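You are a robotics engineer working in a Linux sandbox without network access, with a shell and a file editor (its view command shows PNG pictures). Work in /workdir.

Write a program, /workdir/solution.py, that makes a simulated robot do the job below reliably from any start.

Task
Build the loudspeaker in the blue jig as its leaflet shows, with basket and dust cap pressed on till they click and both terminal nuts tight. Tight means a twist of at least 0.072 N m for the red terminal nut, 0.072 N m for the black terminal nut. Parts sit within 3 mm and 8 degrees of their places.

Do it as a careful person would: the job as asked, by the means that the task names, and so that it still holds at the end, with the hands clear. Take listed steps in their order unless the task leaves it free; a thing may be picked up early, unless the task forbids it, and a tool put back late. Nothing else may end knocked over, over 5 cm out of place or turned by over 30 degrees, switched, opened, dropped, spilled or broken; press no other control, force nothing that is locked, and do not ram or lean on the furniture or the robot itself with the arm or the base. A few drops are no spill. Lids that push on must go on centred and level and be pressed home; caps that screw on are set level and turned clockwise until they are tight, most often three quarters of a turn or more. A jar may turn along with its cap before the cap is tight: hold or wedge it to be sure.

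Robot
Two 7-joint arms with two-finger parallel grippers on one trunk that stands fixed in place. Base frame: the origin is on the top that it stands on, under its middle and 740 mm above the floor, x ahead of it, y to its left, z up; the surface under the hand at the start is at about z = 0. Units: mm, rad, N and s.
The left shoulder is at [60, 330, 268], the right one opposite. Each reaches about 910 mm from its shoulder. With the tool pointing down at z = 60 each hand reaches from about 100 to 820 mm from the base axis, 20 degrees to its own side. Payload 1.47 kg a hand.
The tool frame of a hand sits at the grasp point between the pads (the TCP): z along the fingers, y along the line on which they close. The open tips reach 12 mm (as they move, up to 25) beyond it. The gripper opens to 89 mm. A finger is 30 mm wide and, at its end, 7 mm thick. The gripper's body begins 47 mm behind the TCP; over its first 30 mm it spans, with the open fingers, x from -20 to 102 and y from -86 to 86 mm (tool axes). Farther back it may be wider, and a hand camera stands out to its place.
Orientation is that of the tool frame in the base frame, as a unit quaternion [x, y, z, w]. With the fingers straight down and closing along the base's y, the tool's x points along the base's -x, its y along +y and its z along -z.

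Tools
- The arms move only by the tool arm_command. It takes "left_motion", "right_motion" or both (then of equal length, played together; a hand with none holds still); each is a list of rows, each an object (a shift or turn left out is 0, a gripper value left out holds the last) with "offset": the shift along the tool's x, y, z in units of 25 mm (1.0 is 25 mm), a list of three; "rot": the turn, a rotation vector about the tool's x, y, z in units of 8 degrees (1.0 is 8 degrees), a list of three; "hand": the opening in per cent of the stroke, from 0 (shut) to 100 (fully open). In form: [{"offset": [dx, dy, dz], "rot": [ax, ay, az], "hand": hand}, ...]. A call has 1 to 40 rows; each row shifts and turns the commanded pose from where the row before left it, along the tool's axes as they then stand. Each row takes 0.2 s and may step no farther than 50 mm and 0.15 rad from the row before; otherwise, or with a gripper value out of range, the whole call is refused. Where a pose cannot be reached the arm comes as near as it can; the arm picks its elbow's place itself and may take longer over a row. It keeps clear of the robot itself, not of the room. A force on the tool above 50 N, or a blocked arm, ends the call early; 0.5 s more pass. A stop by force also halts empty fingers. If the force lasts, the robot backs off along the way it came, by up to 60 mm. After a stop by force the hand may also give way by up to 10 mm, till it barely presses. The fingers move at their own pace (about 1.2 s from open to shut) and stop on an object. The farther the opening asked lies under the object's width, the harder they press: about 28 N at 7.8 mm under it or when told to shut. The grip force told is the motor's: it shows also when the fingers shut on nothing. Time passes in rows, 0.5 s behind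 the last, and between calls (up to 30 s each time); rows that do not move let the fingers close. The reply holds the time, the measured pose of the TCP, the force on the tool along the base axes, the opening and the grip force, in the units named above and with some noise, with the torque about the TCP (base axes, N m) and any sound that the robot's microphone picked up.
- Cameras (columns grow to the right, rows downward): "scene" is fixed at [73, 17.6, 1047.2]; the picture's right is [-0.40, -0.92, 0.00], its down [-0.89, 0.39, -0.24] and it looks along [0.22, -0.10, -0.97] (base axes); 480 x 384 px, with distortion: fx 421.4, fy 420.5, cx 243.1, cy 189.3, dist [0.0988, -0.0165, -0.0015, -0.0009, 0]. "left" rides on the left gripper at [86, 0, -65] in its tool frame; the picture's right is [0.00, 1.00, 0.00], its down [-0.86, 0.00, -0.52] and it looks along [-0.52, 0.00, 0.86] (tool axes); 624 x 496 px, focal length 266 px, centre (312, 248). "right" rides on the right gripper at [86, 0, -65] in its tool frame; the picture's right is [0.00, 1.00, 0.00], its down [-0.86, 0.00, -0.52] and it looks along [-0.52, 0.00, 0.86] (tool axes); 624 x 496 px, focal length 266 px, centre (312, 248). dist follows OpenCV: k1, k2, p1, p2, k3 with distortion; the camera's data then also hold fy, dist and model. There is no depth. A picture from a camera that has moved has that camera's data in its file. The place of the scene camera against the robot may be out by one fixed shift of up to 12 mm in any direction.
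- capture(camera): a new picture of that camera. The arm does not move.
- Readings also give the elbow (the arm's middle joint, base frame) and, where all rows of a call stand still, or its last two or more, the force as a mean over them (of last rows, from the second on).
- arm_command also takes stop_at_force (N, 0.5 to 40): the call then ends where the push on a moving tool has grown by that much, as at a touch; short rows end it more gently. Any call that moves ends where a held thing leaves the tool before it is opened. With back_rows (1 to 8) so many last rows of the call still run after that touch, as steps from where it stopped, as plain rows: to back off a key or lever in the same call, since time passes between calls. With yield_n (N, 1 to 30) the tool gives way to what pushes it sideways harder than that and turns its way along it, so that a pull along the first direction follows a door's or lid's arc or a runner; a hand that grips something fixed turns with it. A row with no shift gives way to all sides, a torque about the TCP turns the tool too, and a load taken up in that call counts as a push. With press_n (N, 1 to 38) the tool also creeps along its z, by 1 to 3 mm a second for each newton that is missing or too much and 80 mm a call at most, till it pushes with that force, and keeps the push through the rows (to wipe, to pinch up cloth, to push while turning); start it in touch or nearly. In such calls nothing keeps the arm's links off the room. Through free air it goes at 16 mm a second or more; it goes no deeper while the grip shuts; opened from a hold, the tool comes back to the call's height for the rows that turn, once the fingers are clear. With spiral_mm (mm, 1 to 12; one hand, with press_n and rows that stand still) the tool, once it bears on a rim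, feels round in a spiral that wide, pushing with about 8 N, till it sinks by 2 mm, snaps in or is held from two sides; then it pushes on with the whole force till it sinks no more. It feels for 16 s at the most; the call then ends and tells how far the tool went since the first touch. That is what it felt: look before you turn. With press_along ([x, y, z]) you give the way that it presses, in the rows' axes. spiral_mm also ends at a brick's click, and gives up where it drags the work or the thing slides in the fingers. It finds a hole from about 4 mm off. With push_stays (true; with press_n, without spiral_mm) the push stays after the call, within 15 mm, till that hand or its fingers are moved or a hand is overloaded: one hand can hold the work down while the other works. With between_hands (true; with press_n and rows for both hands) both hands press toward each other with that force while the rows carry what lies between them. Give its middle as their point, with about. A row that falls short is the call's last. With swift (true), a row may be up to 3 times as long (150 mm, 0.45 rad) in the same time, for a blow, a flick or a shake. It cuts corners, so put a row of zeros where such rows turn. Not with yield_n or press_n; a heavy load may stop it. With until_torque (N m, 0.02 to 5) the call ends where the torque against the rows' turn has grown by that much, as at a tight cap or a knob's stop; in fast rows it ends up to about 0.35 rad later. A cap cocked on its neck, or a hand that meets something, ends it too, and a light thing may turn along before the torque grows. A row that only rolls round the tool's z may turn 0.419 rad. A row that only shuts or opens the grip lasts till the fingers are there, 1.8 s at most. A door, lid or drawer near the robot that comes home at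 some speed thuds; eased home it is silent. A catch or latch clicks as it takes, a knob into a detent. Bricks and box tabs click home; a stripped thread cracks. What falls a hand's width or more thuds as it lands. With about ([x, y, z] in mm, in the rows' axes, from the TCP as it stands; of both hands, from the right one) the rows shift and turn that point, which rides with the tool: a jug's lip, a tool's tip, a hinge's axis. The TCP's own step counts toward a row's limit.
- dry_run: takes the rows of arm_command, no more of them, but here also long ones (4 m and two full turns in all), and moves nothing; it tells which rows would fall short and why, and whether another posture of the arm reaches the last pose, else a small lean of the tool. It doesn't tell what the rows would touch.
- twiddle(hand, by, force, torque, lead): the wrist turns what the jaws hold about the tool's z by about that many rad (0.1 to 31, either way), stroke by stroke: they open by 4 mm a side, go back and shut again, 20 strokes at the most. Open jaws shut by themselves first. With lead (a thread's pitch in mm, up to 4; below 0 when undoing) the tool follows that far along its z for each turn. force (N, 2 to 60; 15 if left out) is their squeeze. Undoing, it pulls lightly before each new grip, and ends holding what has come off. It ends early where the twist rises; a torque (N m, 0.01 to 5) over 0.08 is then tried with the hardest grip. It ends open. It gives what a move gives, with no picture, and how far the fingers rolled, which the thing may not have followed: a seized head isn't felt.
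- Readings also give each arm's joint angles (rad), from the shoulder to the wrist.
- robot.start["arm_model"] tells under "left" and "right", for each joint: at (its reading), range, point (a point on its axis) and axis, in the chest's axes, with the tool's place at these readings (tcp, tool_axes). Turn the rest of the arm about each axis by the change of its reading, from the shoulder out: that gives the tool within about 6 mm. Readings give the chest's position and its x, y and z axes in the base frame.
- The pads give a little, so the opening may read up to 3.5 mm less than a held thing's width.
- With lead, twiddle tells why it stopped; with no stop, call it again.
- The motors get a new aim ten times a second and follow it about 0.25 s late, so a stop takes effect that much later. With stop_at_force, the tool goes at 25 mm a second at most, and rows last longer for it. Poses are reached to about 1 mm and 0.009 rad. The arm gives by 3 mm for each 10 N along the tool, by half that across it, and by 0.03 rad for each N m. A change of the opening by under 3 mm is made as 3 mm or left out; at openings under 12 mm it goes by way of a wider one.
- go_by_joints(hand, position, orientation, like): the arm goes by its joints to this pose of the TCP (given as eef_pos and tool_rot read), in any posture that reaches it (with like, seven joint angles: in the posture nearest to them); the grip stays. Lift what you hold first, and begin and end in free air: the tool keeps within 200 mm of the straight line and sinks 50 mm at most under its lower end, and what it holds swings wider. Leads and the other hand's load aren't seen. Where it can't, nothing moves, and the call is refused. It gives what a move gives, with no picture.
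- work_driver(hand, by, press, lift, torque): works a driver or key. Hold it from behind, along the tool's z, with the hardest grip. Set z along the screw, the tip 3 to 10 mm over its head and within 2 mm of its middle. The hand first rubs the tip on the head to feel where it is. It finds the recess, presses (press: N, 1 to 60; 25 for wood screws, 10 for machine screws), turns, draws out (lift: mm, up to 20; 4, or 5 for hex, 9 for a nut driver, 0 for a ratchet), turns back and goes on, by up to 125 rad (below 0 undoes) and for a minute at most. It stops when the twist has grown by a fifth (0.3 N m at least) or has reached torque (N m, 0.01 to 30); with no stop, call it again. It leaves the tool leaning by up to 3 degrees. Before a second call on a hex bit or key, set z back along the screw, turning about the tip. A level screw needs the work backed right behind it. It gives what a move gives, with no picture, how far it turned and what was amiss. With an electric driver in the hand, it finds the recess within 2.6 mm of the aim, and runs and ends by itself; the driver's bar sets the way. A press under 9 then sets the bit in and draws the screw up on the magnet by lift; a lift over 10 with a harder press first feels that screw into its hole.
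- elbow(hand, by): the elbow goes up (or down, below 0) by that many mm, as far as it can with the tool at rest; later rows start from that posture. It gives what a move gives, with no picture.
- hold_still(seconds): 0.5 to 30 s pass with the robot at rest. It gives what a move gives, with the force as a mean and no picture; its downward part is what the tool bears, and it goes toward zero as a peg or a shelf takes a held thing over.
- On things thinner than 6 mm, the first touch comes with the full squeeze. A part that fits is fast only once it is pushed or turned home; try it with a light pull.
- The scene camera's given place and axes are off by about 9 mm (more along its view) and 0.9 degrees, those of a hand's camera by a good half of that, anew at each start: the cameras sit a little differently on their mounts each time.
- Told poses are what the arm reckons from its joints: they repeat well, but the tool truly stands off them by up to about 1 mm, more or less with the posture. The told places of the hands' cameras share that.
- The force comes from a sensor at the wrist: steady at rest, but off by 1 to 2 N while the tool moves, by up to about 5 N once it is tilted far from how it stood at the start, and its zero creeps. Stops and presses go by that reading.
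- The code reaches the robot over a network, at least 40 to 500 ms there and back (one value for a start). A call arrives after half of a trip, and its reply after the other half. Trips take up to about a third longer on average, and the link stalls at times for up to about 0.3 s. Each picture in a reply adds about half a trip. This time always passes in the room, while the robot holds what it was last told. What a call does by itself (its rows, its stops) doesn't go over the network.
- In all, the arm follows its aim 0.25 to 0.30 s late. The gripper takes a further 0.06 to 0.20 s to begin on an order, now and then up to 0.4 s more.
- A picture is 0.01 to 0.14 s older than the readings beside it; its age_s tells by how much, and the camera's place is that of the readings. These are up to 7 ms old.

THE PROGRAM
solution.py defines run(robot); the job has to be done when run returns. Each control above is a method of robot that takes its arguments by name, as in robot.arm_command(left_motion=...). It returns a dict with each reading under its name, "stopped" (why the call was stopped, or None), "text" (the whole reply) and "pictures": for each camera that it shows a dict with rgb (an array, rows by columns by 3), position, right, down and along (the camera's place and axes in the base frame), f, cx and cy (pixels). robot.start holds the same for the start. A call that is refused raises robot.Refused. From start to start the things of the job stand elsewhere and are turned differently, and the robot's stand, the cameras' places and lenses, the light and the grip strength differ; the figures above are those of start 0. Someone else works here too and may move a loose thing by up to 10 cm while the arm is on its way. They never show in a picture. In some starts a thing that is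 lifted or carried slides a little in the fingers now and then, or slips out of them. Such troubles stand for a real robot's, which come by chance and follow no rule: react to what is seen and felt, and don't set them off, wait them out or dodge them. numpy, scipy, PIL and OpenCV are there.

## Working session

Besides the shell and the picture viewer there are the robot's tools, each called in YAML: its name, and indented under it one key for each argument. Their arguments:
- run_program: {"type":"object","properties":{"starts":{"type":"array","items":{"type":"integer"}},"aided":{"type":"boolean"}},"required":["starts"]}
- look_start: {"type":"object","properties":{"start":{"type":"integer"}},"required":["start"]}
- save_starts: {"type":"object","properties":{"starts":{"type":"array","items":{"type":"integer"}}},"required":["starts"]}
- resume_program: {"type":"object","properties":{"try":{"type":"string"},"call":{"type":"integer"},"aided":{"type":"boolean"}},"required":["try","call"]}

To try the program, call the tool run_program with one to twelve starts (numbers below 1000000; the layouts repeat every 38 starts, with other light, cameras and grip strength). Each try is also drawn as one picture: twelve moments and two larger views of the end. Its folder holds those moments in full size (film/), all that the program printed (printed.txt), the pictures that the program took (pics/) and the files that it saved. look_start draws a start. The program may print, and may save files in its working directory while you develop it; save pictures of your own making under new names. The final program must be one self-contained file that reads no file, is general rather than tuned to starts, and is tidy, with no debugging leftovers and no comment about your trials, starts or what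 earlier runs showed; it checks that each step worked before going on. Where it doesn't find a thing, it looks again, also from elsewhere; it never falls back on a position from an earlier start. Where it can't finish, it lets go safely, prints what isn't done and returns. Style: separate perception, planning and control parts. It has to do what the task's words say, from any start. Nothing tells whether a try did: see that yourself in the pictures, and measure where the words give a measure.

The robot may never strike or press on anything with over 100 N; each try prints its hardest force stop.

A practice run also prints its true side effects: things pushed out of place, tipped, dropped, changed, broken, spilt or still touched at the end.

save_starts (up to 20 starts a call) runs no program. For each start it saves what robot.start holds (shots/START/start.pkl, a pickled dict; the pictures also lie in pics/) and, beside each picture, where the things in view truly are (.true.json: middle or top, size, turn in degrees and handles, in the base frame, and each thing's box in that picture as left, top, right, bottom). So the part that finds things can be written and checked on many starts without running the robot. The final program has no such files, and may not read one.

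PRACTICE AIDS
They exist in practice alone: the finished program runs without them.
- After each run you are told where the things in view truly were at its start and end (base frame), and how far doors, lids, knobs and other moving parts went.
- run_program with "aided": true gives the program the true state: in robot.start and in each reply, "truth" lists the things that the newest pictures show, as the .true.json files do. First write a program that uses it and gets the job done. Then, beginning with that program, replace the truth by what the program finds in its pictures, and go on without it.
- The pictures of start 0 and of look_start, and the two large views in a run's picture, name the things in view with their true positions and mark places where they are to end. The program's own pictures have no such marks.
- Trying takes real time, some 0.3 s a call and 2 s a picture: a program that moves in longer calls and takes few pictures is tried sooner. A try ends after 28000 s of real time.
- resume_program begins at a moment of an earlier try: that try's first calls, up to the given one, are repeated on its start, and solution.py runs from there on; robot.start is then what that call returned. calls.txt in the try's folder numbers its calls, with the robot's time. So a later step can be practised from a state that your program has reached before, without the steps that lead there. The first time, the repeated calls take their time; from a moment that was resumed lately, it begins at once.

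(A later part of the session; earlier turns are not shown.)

```bash
cd /workdir; cat src/k_task.py src/e_scene.py; cat dev/tail.py
```

```text
# ======================================================================================
# Control: the job
# ======================================================================================

ATTEMPTS = 12
HARDEST_PRESS = 42.0
TIGHT = 0.13
NUT_PITCH = 0.8


class Builder(Handler):
    """Builds the loudspeaker with the right hand."""

    def __init__(self, robot):
        super().__init__(robot)
        self.done = set()

    def inspect(self, step, heights):
        """Checks that a part sits on its seat, at one of some heights above it. Measures it and the basket anew."""
        scene, thing = self.scene, self.scene.built[step]
        views = [self.look()]
        for _ in range(3):
            views += self.look_at(thing, [view.eye for view in views])
            for basket in [part for part in scene.built.values() if part.shape is BASKET and part is not thing]:
                fitted, support = refine(basket, views, scene.around(basket), 3, 1, 1)
                basket.pose = fitted.pose if support > GOOD_MATCH else basket.pose
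                print('  basket', step_between(scene.jig.pose, fitted.pose).round(1), round(support, 2))  # DEV
            for seat in [shift(z=height) @ seat_of(scene, step) for height in heights]:
                fitted, support = refine(Thing(step.shape, seat), views, scene.around(thing), 3, 2, 2, (5, 3, 2, 1.5, 1.5))
                print('  built', thing.shape, step_between(seat, fitted.pose).round(1), round(support, 2), sits(fitted, seat))  # DEV
                NOTE('built', fitted, views, scene.around(thing))  # DEV
                if support > GOOD_MATCH and sits(fitted, seat):
                    thing.pose = fitted.pose
                    return True
        return False

    def confirm(self, step, heights):
        """Makes sure that a part sits on its seat. If it does not, it counts as loose again."""
        if not self.inspect(step, heights):
            self.done.discard(step)
            self.lose(self.scene.built.pop(step))
            raise Trouble(f'the {step.shape} does not sit right')

    def fit(self, step):
        """Brings a part to its seat, unless it has fallen into it."""
        scene, seat = self.scene, shift(z=step.proud) @ seat_of(self.scene, step)
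        goal = Thing(step.shape, seat)
        in_the_way = [thing for thing in scene.overhanging(goal, seat[2, 3] - 4) if thing.shape is not step.shape]
        self.clear_away(in_the_way, [goal])
        thing, self.arm.heard = self.search(step.shape), ''
        if sits(thing, shift(z=step.rest) @ seat_of(scene, step)):
            scene.loose.remove(thing)
        else:
            self.place(thing, step, seat)
        scene.built[step] = goal

    def place(self, thing, step, seat):
        """Puts a part on its seat. If its grip does not suit or it has slid, it is set down and taken anew."""
        seats = [seat @ spin for spin in ALL_ROUND] if step.shape.round else [seat]

        def ways_for(load, least=0.3):
            return placings(self.planner, load, seats, self.arm.posture, least)

        for _ in range(6):
            if self.take(thing, ways_for):
                way = self.head_for(ways_for(self.scene.load, -0.5), f'fit the {step.shape}')
                if not self.load_has_slid():
                    self.arm.heard = ''
                    self.insert(step, way.pose)
                    self.release(way)
                    return
                print(f'The {step.shape} has slid in the fingers.')
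            self.set_aside()
            thing = self.search(step.shape)
        raise Trouble(f'no grip suits the {step.shape}')

    def insert(self, step, pose):
        """Lowers the hand to a pose. If the part catches on an edge, feels round for the way in.

        Off the middle, a push would tip the work. There the hand tries spots round about with a light touch.
        """
        arm, end = self.arm, shift(z=0.2 if step.shape is GASKET else -1.5) @ pose
        arm.glide(shift(z=step.mouth + 5) @ pose, stop_at_force=TOUCH)
        for side in [0 * UP] * 2 + ([] if step.central else list(1.2 * toward(np.arange(0.0, 360, 60)))):
            arm.line(shift(*side[:2], arm.aim[2, 3] - end[2, 3] + 2) @ end)
            arm.line(shift(*side) @ end, 1.5, stop_at_force=TOUCH if step.central else 3)
            print('  seat', step_between(pose, arm.pose).round(1), arm.reading('contact_force'), bool(arm.reply['stopped']))  # DEV
            self.feel_load()
            if arm.pose[2, 3] - pose[2, 3] < 1.4:
                return
        if step.central:
            arm.play([{}] * 2, press_n=6, spiral_mm=4)
            print('  spiral', step_between(pose, arm.pose).round(1), arm.reading('contact_force'))  # DEV
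        if arm.pose[2, 3] - pose[2, 3] > 2.5:
            raise Trouble(f'the {step.shape} does not go in')

    def press_home(self, thing):
        """Presses on a part with the fingertips, straight down and ever harder, until it clicks.

        The load spreads open fingers a little. The opening asked follows that, or they would jerk back.
        """
        arm, (opening, height) = self.arm, PRESS_SPOTS[thing.shape]
        yaws = heading(thing.place - self.planner.chain.shoulder) + np.array([0, 25, -25, 180])
        arm.set_opening(opening)
        ways = reaches_down(self.planner, thing.place + (height + 4) * UP, yaws, opening, arm.posture, [thing])
        pose = shift(z=self.overreach) @ self.head_for(ways, f'press on the {thing.shape}').pose
        arm.glide(pose, stop_at_force=TOUCH)
        zero = arm.reading('contact_force')
        arm.line(shift(z=-5) @ arm.aim, 2)
        for _ in range(25):
            force = arm.reading('contact_force') - zero
            print('  press', step_between(pose, arm.pose).round(1)[:3], force.round(1), arm.opening, arm.heard)  # DEV
            if clicked(arm.heard) or force[2] > HARDEST_PRESS:
                break
            sideways = 0.7 * (pose - arm.pose)[:3, 3] + 0.1 * force
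            arm.line(shift(*sideways[:2], -1.5) @ arm.aim, 0.5, opening and arm.opening)
        arm.line(pose, 3, opening and (opening + arm.opening) / 2)
        arm.rise(30)
        if not clicked(arm.heard):
            raise Trouble(f'the {thing.shape} did not click')

    def screw_down(self, step):
        """Runs a nut down its stud stroke by stroke, and tightens it."""
        arm, nut, grip = self.arm, self.scene.built[step], GRIPS[step.shape][0]
        seat = seat_of(self.scene, step)[:3, 3]
        tips = np.r_[(seat + nut.place)[:2] / 2, seat[2] + grip.height]
        ways = reaches_down(self.planner, tips, range(0, 360, 15), grip.width + 7, arm.posture, [nut], 1.0)
        arm.set_opening(grip.width + 7)
        way = self.head_for(sorted(ways, key=lambda way: way.posture[6]), f'turn the {nut.shape}')
        sweep = min(270.0, np.degrees(self.planner.chain.high[6] - way.posture[6]) - 5)
        stroke = [{'rot': [0, 0, sweep / 30 / 8], 'offset': [0, 0, 1.0 / 30 / 25]}] * 30
        snug = False
        for count in range(20):
            arm.glide(shift(z=max(nut.place[2] - seat[2], 0) + self.overreach) @ way.pose, stop_at_force=TOUCH)
            arm.set_opening(0)
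            if abs(arm.opening - grip.width) > 3:
                raise Trouble(f'the fingers missed the {nut.shape}')
            tight = snug and self.tighten()
            snug = not snug and arm.play(stroke, until_torque=0.06, **({'press_n': 3} if count % 10 == 0 else {}))
            print('  stroke', round(sweep), step_between(way.pose, arm.pose).round(1), arm.reading('contact_force'), arm.reading('torque')[2], bool(snug), arm.heard)  # DEV
            nut.pose = shift(z=-NUT_PITCH * sweep / 360) @ nut.pose
            arm.set_opening(grip.width + 4.5)
            arm.rise(14)
            if tight:
                return
            arm.set_opening(way.opening)
            arm.swing(way.hover, way.posture)
        raise Trouble(f'the {nut.shape} does not get tight')

    def tighten(self):
        """Turns the held nut on in small steps, until the wrist at rest feels that it is tight. Tells if it is."""
        arm = self.arm
        twists = [arm.reading('torque')[2]]
        while len(twists) < 24 and min(twists[-2:]) < TIGHT:
            arm.line(arm.aim @ turn(z=3))
            twists.append(arm.reading('torque')[2])
        print('  twists', np.array(twists))  # DEV
        return min(twists[-2:]) >= TIGHT

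    def do(self, step):
        """Carries out a step, or what is left of it."""
        print('  ---', step.shape, self.arm.reply['t'], self.robot.n)  # DEV
        if step not in self.scene.built:
            self.fit(step)
            self.confirm(step, [0 if clicked(self.arm.heard) else step.rest])
        elif step.shape is not BASKET:
            self.confirm(step, {step.rest, step.rest / 2, 0})
        if step.shape in PRESS_SPOTS:
            self.press_home(self.scene.built[step])
        elif step.shape in NUTS.values():
            self.screw_down(step)
        if not step.rest or self.inspect(step, [0]):
            self.done.add(step)

    def check_over(self):
        """Looks at the finished work, and fits anew any gasket segment that has moved since it was laid."""
        for step in [step for step in STEPS[:-1] if step.shape is GASKET]:
            self.persist(self.do, step)
        self.done -= {step for step in STEPS if step.shape is BASKET and not self.inspect(step, [0])}

    def persist(self, action, *arguments):
        """Tries an action several times, and puts things in order between the tries."""
        for attempt in range(ATTEMPTS):
            try:
                if attempt:
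                    self.empty_hand()
                if self.lost:
                    self.find_lost()
                return action(*arguments)
            except Trouble as trouble:
                print(f'Trouble: {trouble}.')
                if 'was not found' in str(trouble) and attempt > 3: break  # DEV
        raise Trouble('too many tries failed')

    def empty_hand(self):
        """Sets down what the hand still holds, or notes that it has dropped it, and lifts the hand."""
        arm, scene = self.arm, self.scene
        if self.holds():
            arm.rise(25)
            self.set_aside()
            return
        if scene.load:
            self.lose(Thing(scene.load.shape, arm.pose @ scene.load.pose))
        elif arm.reading('finger_force') > 5:
            arm.set_opening(arm.opening + 5)
        scene.load = None
        arm.rise(25)

    def withdraw(self):
        self.empty_hand()
        self.arm.travel(tool_pose(self.scene.jig.place * [0, 1, 0] + [340, 0, 260], 0))


def clicked(sounds):
    return bool(re.search('snap|click', sounds))


def run(robot):
    builder = Builder(robot)
    try:
        builder.park_left_arm()
        builder.explore()
        builder.persist(builder.feel_table)
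        print('  prepared', builder.scene.missing(), round(builder.overreach, 1), builder.arm.bias.round(1), step_between(CAMERA_MOUNT, builder.camera.mount).round(1))  # DEV
        for step in STEPS:
            builder.persist(builder.do, step)
        builder.check_over()
    except Trouble as trouble:
        print(f'Giving up: {trouble}.')
    try:
        if builder.scene.jig:
            builder.persist(builder.withdraw)
    except Trouble:
        print('The hand could not be taken clear.')
    not_done = [step.shape.name for step in STEPS if step not in builder.done]
    print('Not done: ' + ', '.join(not_done) if not_done else 'The loudspeaker is built.')
STOCK = [POLE_PLATE, COPPER_RING, MAGNET, TOP_PLATE, BASKET, *COLLARS.values(), *NUTS.values(), SPIDER, CONE,
         DUST_CAP, *[GASKET] * 4, CONE_STAND]
TALL = (CONE, BASKET, JIG)


class Scene:
    """What is known of the room and of the things in it: those that lie loose, are built in (by step) or are held."""

    TABLE_BACK, KIT_WIDTH = -50.0, 800.0

    def __init__(self):
        self.wall, self.jig, self.leaflet = -1500.0, None, None
        self.loose, self.built, self.load = [], {}, None
        self.disturbed = set()

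    @property
    def front(self):
        """The x of the wall ahead, which the leaflet stands against."""
        return self.leaflet.place[0] + 205 if self.leaflet else 630.0

    def area(self, middle=None, reach=0.0):
        """Two corners of the table that the kit lies on, or of the part of it round a place."""
        corners = np.array([[self.TABLE_BACK, self.wall], [self.front, self.wall + self.KIT_WIDTH]])
        if middle is None:
            return corners
        return np.clip([middle[:2] - reach, middle[:2] + reach], corners[0], corners[1] + [0, 100])

    def furniture(self, wary=True):
        """What the arm must keep off. Until the leaflet is found, being wary adds all places where it might stand."""
        blocks = [Box('wall', (-1000, -2000, -100), (2000, self.wall, 2000)),
                  Box('wall', (self.front, -2000, -100), (2000, 2000, 2000)), *LEFT_ARM_PARKED, *MAST]
        if self.leaflet:
            pose, half = self.leaflet.pose, 212
        elif wary:
            pose, half = shift(self.jig.place[0] + 130 if self.jig else 400), 1500
        else:
            return blocks
        return [*blocks, Box('paper', (-3, -half, -200), (328, half, 5), pose @ turn(y=-54))]

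    def in_sight(self, sight, points):
        """Whether neither the fingers, nor the room, nor the robot's base hide some points."""
        seen = sight.shows(points, 2)
        for block in self.furniture(wary=False) + [RIGHT_COLUMN, RIGHT_FOOT]:
            seen[seen] = ~block.hides(sight.eye, points[seen], 0)
        return seen

    def things(self):
        return [thing for thing in [self.jig, *self.parts()] if thing]

    def parts(self):
        return [*self.built.values(), *self.loose]

    def around(self, thing):
        """The other things that may hide some of a thing."""
        return [other for other in self.things() if other is not thing
                and apart(other.pose, thing.pose) < other.shape.radius + thing.shape.radius + 2 * other.shape.height]

    def overhanging(self, thing, floor):
        """The loose things that reach over a thing, above some height."""
        plan = cKDTree(thing.skin()[:, :2])
        return [other for other in self.loose if other is not thing and other.shape is not CONE_STAND
                and (plan.query(other.skin()[other.skin()[:, 2] > floor, :2])[0] < 4).any()]

    def missing(self):
        return list(Counter(STOCK) - Counter(thing.shape for thing in [*self.parts(), self.load] if thing))

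    def forget_moved(self, views, kept=None):
        """Forgets the loose things that some new views no longer show in their places, and gives them."""
        moved = []
        for thing in [thing for thing in self.loose if thing is not kept]:
            others = self.around(thing)
            near = [view for view in best_views(thing, views, self, others, 2) if length(view.eye - thing.middle) < 360]
            if near and paint_match(thing, near, others) < 0.5 and examine(thing, near, self, others)[1] < 0.3:
                print('  forget', thing.shape, thing.place.round())  # DEV
                NOTE('forget', thing, near, others)  # DEV
                self.loose.remove(thing)
                moved.append(thing)
        return moved

    def discover(self, views, area):
        """Looks in some views for the things that are missing; first for those that may hide others."""
        for tall in (True, False):
            shapes = [shape for shape in self.missing() if (shape in TALL) == tall]
            if not shapes:
                continue
            chart = Chart(views, self, *area, [thing for thing in self.things() if thing.shape in (CONE, BASKET)])
            matches = []
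            for shape in shapes:
                count = 3 + 2 * STOCK.count(shape)
                for thing in cone_candidates(chart, self) if shape is CONE else chart.candidates(shape, count):
                    hiders = [other for other in self.around(thing) if other.shape in TALL]
                    matches.append(examine(thing, views, self, hiders, 4, *leeway(thing)))
            self.admit(matches)

    def discover_stray(self, shape, views, area, guesses=()):
        """Looks in some views for a part that has fallen: at some likely poses, and then anywhere in an area."""
        for candidates in ([Thing(shape, pose) for pose in guesses], stray_candidates(shape, views, self, area)):
            if shape in self.missing():
                self.admit([examine(thing, views, self, self.around(thing), 3, 3, 12) for thing in candidates])

    def measure(self, thing, views):
        """Fits a loose thing to some close views. One that may have fallen is tried either way up."""
        doubtful = thing.shape in self.disturbed and thing.shape not in (*REVERSIBLE, *TALL)
        fits = [examine(guess, views, self, self.around(thing), 4, *leeway(guess))
                for guess in [thing, thing.turned_over()][:1 + doubtful]]
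        if doubtful: print('  either way', [(round(tilt_of(t.pose)), round(t.lowest, 1), round(m, 2)) for t, m in fits])  # DEV
        return max(fits, key=lambda fit: plausibility(*fit, views, self.around(thing)))

    def admit(self, matches):
        """Takes in the missing things that match the pictures best."""
        for thing, match in sorted(matches, key=lambda pair: -pair[1]):
            if match > GOOD_MATCH and thing.shape in self.missing() and not any(map(thing.overlaps, self.parts())):
                self.loose.append(simplest(thing))
                print('  found', thing.shape, thing.place.round(), round(tilt_of(thing.pose)), round(match, 2))  # DEV


def simplest(thing):
    """The same thing: top up if its faces are alike, with its y level if it is round, and flat if it seems to lie so."""
    if thing.shape in REVERSIBLE and thing.pose[2, 2] < 0:
        thing = thing.turned_over()
    thing = Thing(thing.shape, thing.pose @ turn(z=thing.shape.round * heading(thing.pose[2])))
    level = Thing(thing.shape, flat(*thing.middle[:2], 0, 0 if thing.shape.round else yaw_of(thing.pose)))
    if thing.shape is CONE or length(thing.pose[2, :2]) > 0.14 or thing.highest > thing.shape.height + 2.5:
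        return thing
    return level if thing.pose[2, 2] > 0 else level.turned_over()


def leeway(thing):
    """By how much the height and the tilt of a loose thing may differ from what is expected."""
    lies_flat = thing.shape is not CONE and length(thing.pose[2, :2]) < 1e-3 and thing.lowest < 3
    return (0.5, 0.0) if lies_flat else (4.0, 6.0)




# ---- development wrapper
import pickle as _pk, time as _time, traceback as _tb
np.set_printoptions(suppress=True, linewidth=200)
_S=[];_N=[];_B=[]
def NOTE(tag,thing,views,others=()): _N.append((tag,thing.shape.name,thing.pose.copy(),[v.index for v in views],views[0].camera.mount.copy() if views else None,[(o.shape.name,o.pose.copy()) for o in others]))
_vi=Arm.view_in
def _view_in(self,reply):
    v=_vi(self,reply);p=dict(reply['pictures'][self.side],w=self.opening,tag='',truth=reply.get('truth'),call=self.robot.n);p['rgb']=cv2.imencode('.png',v.rgb)[1];v.index=len(_S);_S.append(p);return v
Arm.view_in=_view_in
_bi=Builder.__init__
def _init(self,robot): _bi(self,robot);_B.append(self)
Builder.__init__=_init
def _state(b):
    T=lambda t:t and (t.shape.name,t.pose.copy());s=b.scene
    return dict(wall=s.wall,jig=T(s.jig),leaflet=T(s.leaflet),loose=[T(t) for t in s.loose],built=[T(s.built.get(k)) for k in STEPS],load=T(b.scene.load),mount=b.camera.mount,hue=b.camera.table_hue,bias=b.arm.bias,over=b.overreach,q=b.arm.posture)
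def restore(b,st):
    SH={s.name:s for s in STOCK+[JIG,LEAFLET]};T=lambda t:t and Thing(SH[t[0]],t[1]);s=b.scene
    s.wall,s.jig,s.leaflet,s.loose,s.built=st['wall'],T(st['jig']),T(st['leaflet']),[T(t) for t in st['loose']],{k:T(t) for k,t in zip(STEPS,st['built']) if t}
    b.scene.load=st['load'] and Load(SH[st['load'][0]],st['load'][1],GRIPS[SH[st['load'][0]]][0].width);b.camera.mount=st['mount'];b.camera.table_hue=st['hue'];b.arm.bias=st['bias'];b.overreach=st['over']
class _Spy:
    def __init__(s,r): s.r=r;s.start=r.start;s.Refused=r.Refused;s.n=0;s.f=open('log.txt','w');s.states={}
    def __getattr__(s,name):
        def call(**k):
            if _B: s.states[s.n]=_state(_B[-1])
            a={x:(y if not x.endswith('motion') else (len(y),{p:np.round(q,3).tolist() for p,q in y[0].items()})) for x,y in k.items() if x not in('orientation',)}
            a={x:(np.round(y,2).tolist() if x in('position','like') else y) for x,y in a.items()}
            try: r=getattr(s.r,name)(**k)
            except s.Refused as e: print('REFUSED',name,a,e,file=s.f,flush=True);print('  REFUSED',name,e);raise
            s.n+=1;extra=[l for l in r['text'].split('\n') if not re.match(r'(left_|right_|chest|t:|picture)',l)]
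            print(s.n,name,a,'->',*[r.get(x) for x in('t','right_eef_pos','right_contact_force','right_torque','right_width','right_finger_force','right_joint angles')],extra,file=s.f,flush=True) if name!='capture' else print(s.n,'capture',len(_S),file=s.f)
            return r
        return call
_run=run;_print=print
def run(robot):
    global print
    spy=_Spy(robot)
    def print(*a,file=None,**k):
        if file is None:
            _print('#',*a,file=spy.f,flush=True)
            if str(a[0]).startswith('  '): return
        _print(*a,file=file,**k)
    try: (globals().get('experiment') or _run)(spy)
    finally:
        _pk.dump(dict(shots=_S,notes=_N,states=spy.states),open('rec.pkl','wb'));_print('cpu',round(_time.process_time()))
```

```bash
cd /workdir; cat /tmp/a.py; cat dev/tight.py; cat dev/off.py; cat dev/ed.py; cat pr lg
```

```text
exec(open('/workdir/dev/tight.py').read())
def more():
    for d,p in (('025_start50',(72,-426)),('025_start50',(190,-338))):
        r=Rec(d);pl=r.planner(100);yield d,pl.scene,pl,min(pl.scene.loose,key=lambda t:length(t.place[:2]-p))
    sc,pl=layout(19);sc.loose=[t for t in sc.loose if t.shape is not TOP_PLATE]+[Thing(TOP_PLATE,shift(68,-194))];yield 19,sc,pl,sc.loose[-1]
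for k,sc,pl,t in itertools.chain(cases(),more()):
    if t.shape.round: t.pose=shift(*t.place)
    I=[o for o in sc.loose if o.shape is CONE and k in(10,24)];t0=time.time();g=next(grasps(pl,t,q,I),None)
    t1=time.time();d=next(drags(pl,t,q,I),None)
    print(k,t.shape,t.place.round(),g and (g.lean,g.width,pl.room_clearance(pl.postures([g.path])[0][0],Hand(g.opening)).min().round(1)),round(t1-t0),round(time.time()-t1),*(((d.path[-2]-d.pose)[:2,3].round(),(carry(d.pose,(0,0,24))-t.place).round(),d.pose[:3,2],round(d.merit,1),pl.room_clearance(pl.postures([d.path])[0][0],Hand(0)).min().round(1)) if d else ()))
exec(open('/workdir/dev/off.py').read())
q=np.array([-1.007,-0.581,0.627,2.297,0.335,1.346,2.601])
def cases():
    for k,p in [(0,(362,-466)),(9,(144,-499)),(10,(345,-773)),(16,(318,-571)),(28,(618,-374)),(31,(401,-467)),(31,(2,-74)),(33,(344,-576)),(5,(208,-431))]:
        sc,pl=layout(k);sc.wall+=2;yield k,sc,pl,min(sc.loose,key=lambda t:length(t.place[:2]-p))
    r=Rec('022_start7');pl=r.planner();yield 7,pl.scene,pl,min(pl.scene.loose,key=lambda t:length(t.place[:2]-(48,-463)))
    V,cam,th,sc=loadc('/workdir/runs/011_start24');sc,pl=layout(24);yield 24,sc,pl,min(th,key=lambda t:length(t.place[:2]-RIGHT_COLUMN.at))
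import glob,pickle,json,time,sys,os
exec(''.join(open(f).read() for f in sorted(glob.glob('/workdir/src/*.py'))))
np.set_printoptions(precision=2,suppress=True,linewidth=170)
def draw(view,thing,others=(),size=300,pad=10,label=''):
    o=Outline.of(thing,view,others);uv=view.project(carry(thing.pose,o.points));al=view.project(thing.skin())
    lo=np.clip(al.min(0)-pad,0,[600,470]).astype(int);hi=np.clip(al.max(0)+pad,lo+16,[624,496]).astype(int)
    z=min(size/(hi-lo));im=cv2.resize(view.rgb[lo[1]:hi[1],lo[0]:hi[0],::-1],None,fx=z,fy=z,interpolation=cv2.INTER_CUBIC)
    im=(255*(im/255.)**.75).astype(np.uint8)
    for q,w in zip(uv,o.weights): cv2.circle(im,tuple(((q-lo+.5)*z).astype(int)),1 if w==1 and size>250 else 0,(0,255,0) if w==1 else (255,0,255),-1)
    im=im[::-1,::-1].copy();cv2.putText(im,label,(2,12),0,.42,(0,255,255),1);return im
def tile(ims,n,name='/workdir/v/a.jpg'):
    h=max(i.shape[0] for i in ims);w=max(i.shape[1] for i in ims)
    o=np.zeros((h*((len(ims)+n-1)//n),w*n,3),np.uint8)
    for k,i in enumerate(ims): o[k//n*h:k//n*h+i.shape[0],k%n*w:k%n*w+i.shape[1]]=i
    cv2.imwrite(name,o,[1,90])
NAMES={'pole plate':POLE_PLATE,'copper ring':COPPER_RING,'ring magnet':MAGNET,'top plate':TOP_PLATE,'speaker basket':BASKET,'red terminal collar':COLLARS['red'],'black terminal collar':COLLARS['black'],'red terminal nut':NUTS['red'],'black terminal nut':NUTS['black'],'yellow spider':SPIDER,'speaker cone':CONE,'dust cap':DUST_CAP,'gasket segment':GASKET,'cone stand':CONE_STAND,'loudspeaker leaflet':LEAFLET}
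def true_thing(t):
    sh=NAMES.get(t['name'])
    if sh is None: return None
    x,y,z=t['centre'];P=flat(x,y,t['foot_top_z'][0] if not t['tilt'] else 0,t['yaw']+90)
    P=P@shift({BASKET:13,GASKET:6,LEAFLET:-96.5}.get(sh,0));th=Thing(sh,P);th.tilt=t['tilt'];return th
def truth_of(k):
    T={}
    for c in ('scene','right','left'):
        for t in json.load(open(f'/workdir/shots/{k%38}/pics/000_{c}.true.json'))['things']: T[(t['name'],tuple(t['centre']))]=t
    return list(T.values())
def load(d):
    S=pickle.load(open(d+'/shots.pkl','rb'));cam=Camera(S[0]);V=[View(s,cam,s['w']) for s in S];T={}
    for s,v in zip(S,V):
        v.tag=s['tag']
        for t in s.get('truth') or []: T[(t['name'],tuple(t['centre']))]=t
    for t in truth_of(int(d.split('start')[-1])): T[(t['name'],tuple(t['centre']))]=t
    return V,cam,list(T.values())
DS=sorted(glob.glob('/workdir/runs/011_*'))+['/workdir/runs/010_start3','/workdir/runs/010_start25']
def loadc(d):
    V,cam,T=load(d);sc=Scene();cam.mount,jp=pickle.load(open('/workdir/dev/cal.pkl','rb'))[d];sc.jig=Thing(JIG,jp);sc.wall=jp[1,3]-360
    th=[x for x in map(true_thing,T) if x];return V,cam,th,sc
SH={s.name:s for s in STOCK+[JIG,LEAFLET]}
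class Rec:
    def __init__(s,d):
        s.d=d=sorted(glob.glob(f'/workdir/runs/{d}'))[-1];s.__dict__.update(pickle.load(open(d+'/rec.pkl','rb')));s.last=s.states[max(s.states)]
        s.cam=Camera(s.shots[0]);s.cam.mount=s.last['mount'];s.cam.table_hue=s.last['hue'];s.c={};s.k=int(d.split('start')[-1].split('_')[0])
    def v(s,i):
        if i not in s.c: p=s.shots[i];s.c[i]=View(dict(p,rgb=cv2.imdecode(p['rgb'],1)),s.cam,p['w']);s.c[i].index=i
        return s.c[i]
    def V(s,r): return [s.v(i) for i in r]
    def scene(s,n=None):
        st=s.states[n] if n is not None else s.last;T=lambda t:t and Thing(SH[t[0]],t[1]);c=Scene()
        c.wall,c.jig,c.leaflet,c.loose,c.built=st['wall'],T(st['jig']),T(st['leaflet']),[T(t) for t in st['loose']],{k:T(t) for k,t in zip(STEPS,st['built']) if t};return c
    def planner(s,n=None): return Planner(Chain(pickle.load(open(f'/workdir/shots/{s.k%38}/start.pkl','rb')),'right'),s.scene(n))
    def show(s,sel=lambda tag,name:True,n=6,size=300,pad=14):
        tile([draw(s.v(i),Thing(SH[name],pose),[Thing(SH[a],b) for a,b in o],size,pad,f'{i} {tag} {name}') for tag,name,pose,vs,m,o in s.notes if sel(tag,name) for i in vs],n)
    def pics(s,r,n=4,f=.6):
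        ims=[cv2.resize(s.v(i).rgb[::-1,::-1,::-1],None,fx=f,fy=f,interpolation=cv2.INTER_AREA) for i in r]
        for i,im in zip(r,ims): cv2.putText(im,str(i),(2,14),0,.5,(0,255,255),1)
        tile(ims,n)
def layout(k):
    T=truth_of(k);th=[x for x in map(true_thing,T) if x];sc=Scene()
    L=[t for t in T if t['name']=='loudspeaker leaflet']
    if not L: return None,None
    x,y,_=L[0]['centre'];sc.jig=Thing(JIG,flat(x-254,y));sc.wall=y-360
    sc.leaflet=[t for t in th if t.shape is LEAFLET][0];sc.loose=[t for t in th if t.shape is not LEAFLET]
    return sc,Planner(Chain(pickle.load(open(f'/workdir/shots/{k%38}/start.pkl','rb')),'right'),sc)
def NOTE(*a): pass
JIGS=pickle.load(open('/workdir/dev/jigs.pkl','rb'))
def layout(k):
    T=truth_of(k);th=[x for x in map(true_thing,T) if x];sc=Scene();x,y=np.ravel(JIGS[k])[:2]
    sc.jig=Thing(JIG,flat(x,y));sc.wall=y-360
    L=[t for t in th if t.shape is LEAFLET];sc.leaflet=L[0] if L else Thing(LEAFLET,shift(x+157,y));sc.loose=[t for t in th if t.shape is not LEAFLET]
    return sc,Planner(Chain(pickle.load(open(f'/workdir/shots/{k%38}/start.pkl','rb')),'right'),sc)
def sub(p,*pairs):
    p='/workdir/src/'+[f for f in __import__('os').listdir('/workdir/src') if f.startswith(p)][0];s=open(p).read()
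    for a,b in zip(pairs[::2],pairs[1::2]):
        if isinstance(a,tuple): i=s.index(a[0]);s=s[:i]+b+(s[s.index(a[1],i):] if a[1] else '')
        else: assert a in s,(p,a); s=s.replace(a,b)
    open(p,'w').write(s)
#!/bin/sh
grep '^#' /workdir/runs/$1*/log.txt | sed -E 's/^# +//; s/ +/ /g; s/\[ /[/g; s/-0\. /0 /g; s/([0-9])\. /\1 /g; s/ \]/]/g; s/-0\.\]/0]/g; s/ 0 0 0\]/]/g' | cut -c1-${2:-170}
#!/bin/sh
# lg RUN FROM TO : compact call log
sed -E "s/\"right joints allow[^\"]*\",? ?//; s/'right_motion': //; s/'hand': 'right', //; s/'like': \[[^]]*\]//; s/'rot': \[-?0.0, -?0.0, -?0.0\]//; s/; the commanded pose[^'\"]*//; s/ \(right hand\)//; s/the force on the tool changed by as much as was asked/force/; s/arm_command/ac/; s/go_by_joints/gj/; s/\[[-0-9., ]*\] (\[[^0-9-].*|\[\])$/\1/; s/'offset': //; s/, /,/g" /workdir/runs/$1*/log.txt | awk -v a=${2:-0} -v b=${3:-99999} '$1+0>0{n=$1} n>=a&&n<=b' | grep -v -e ' capture ' -e 'ac {(1,{})}' | cut -c1-${4:-220}
```

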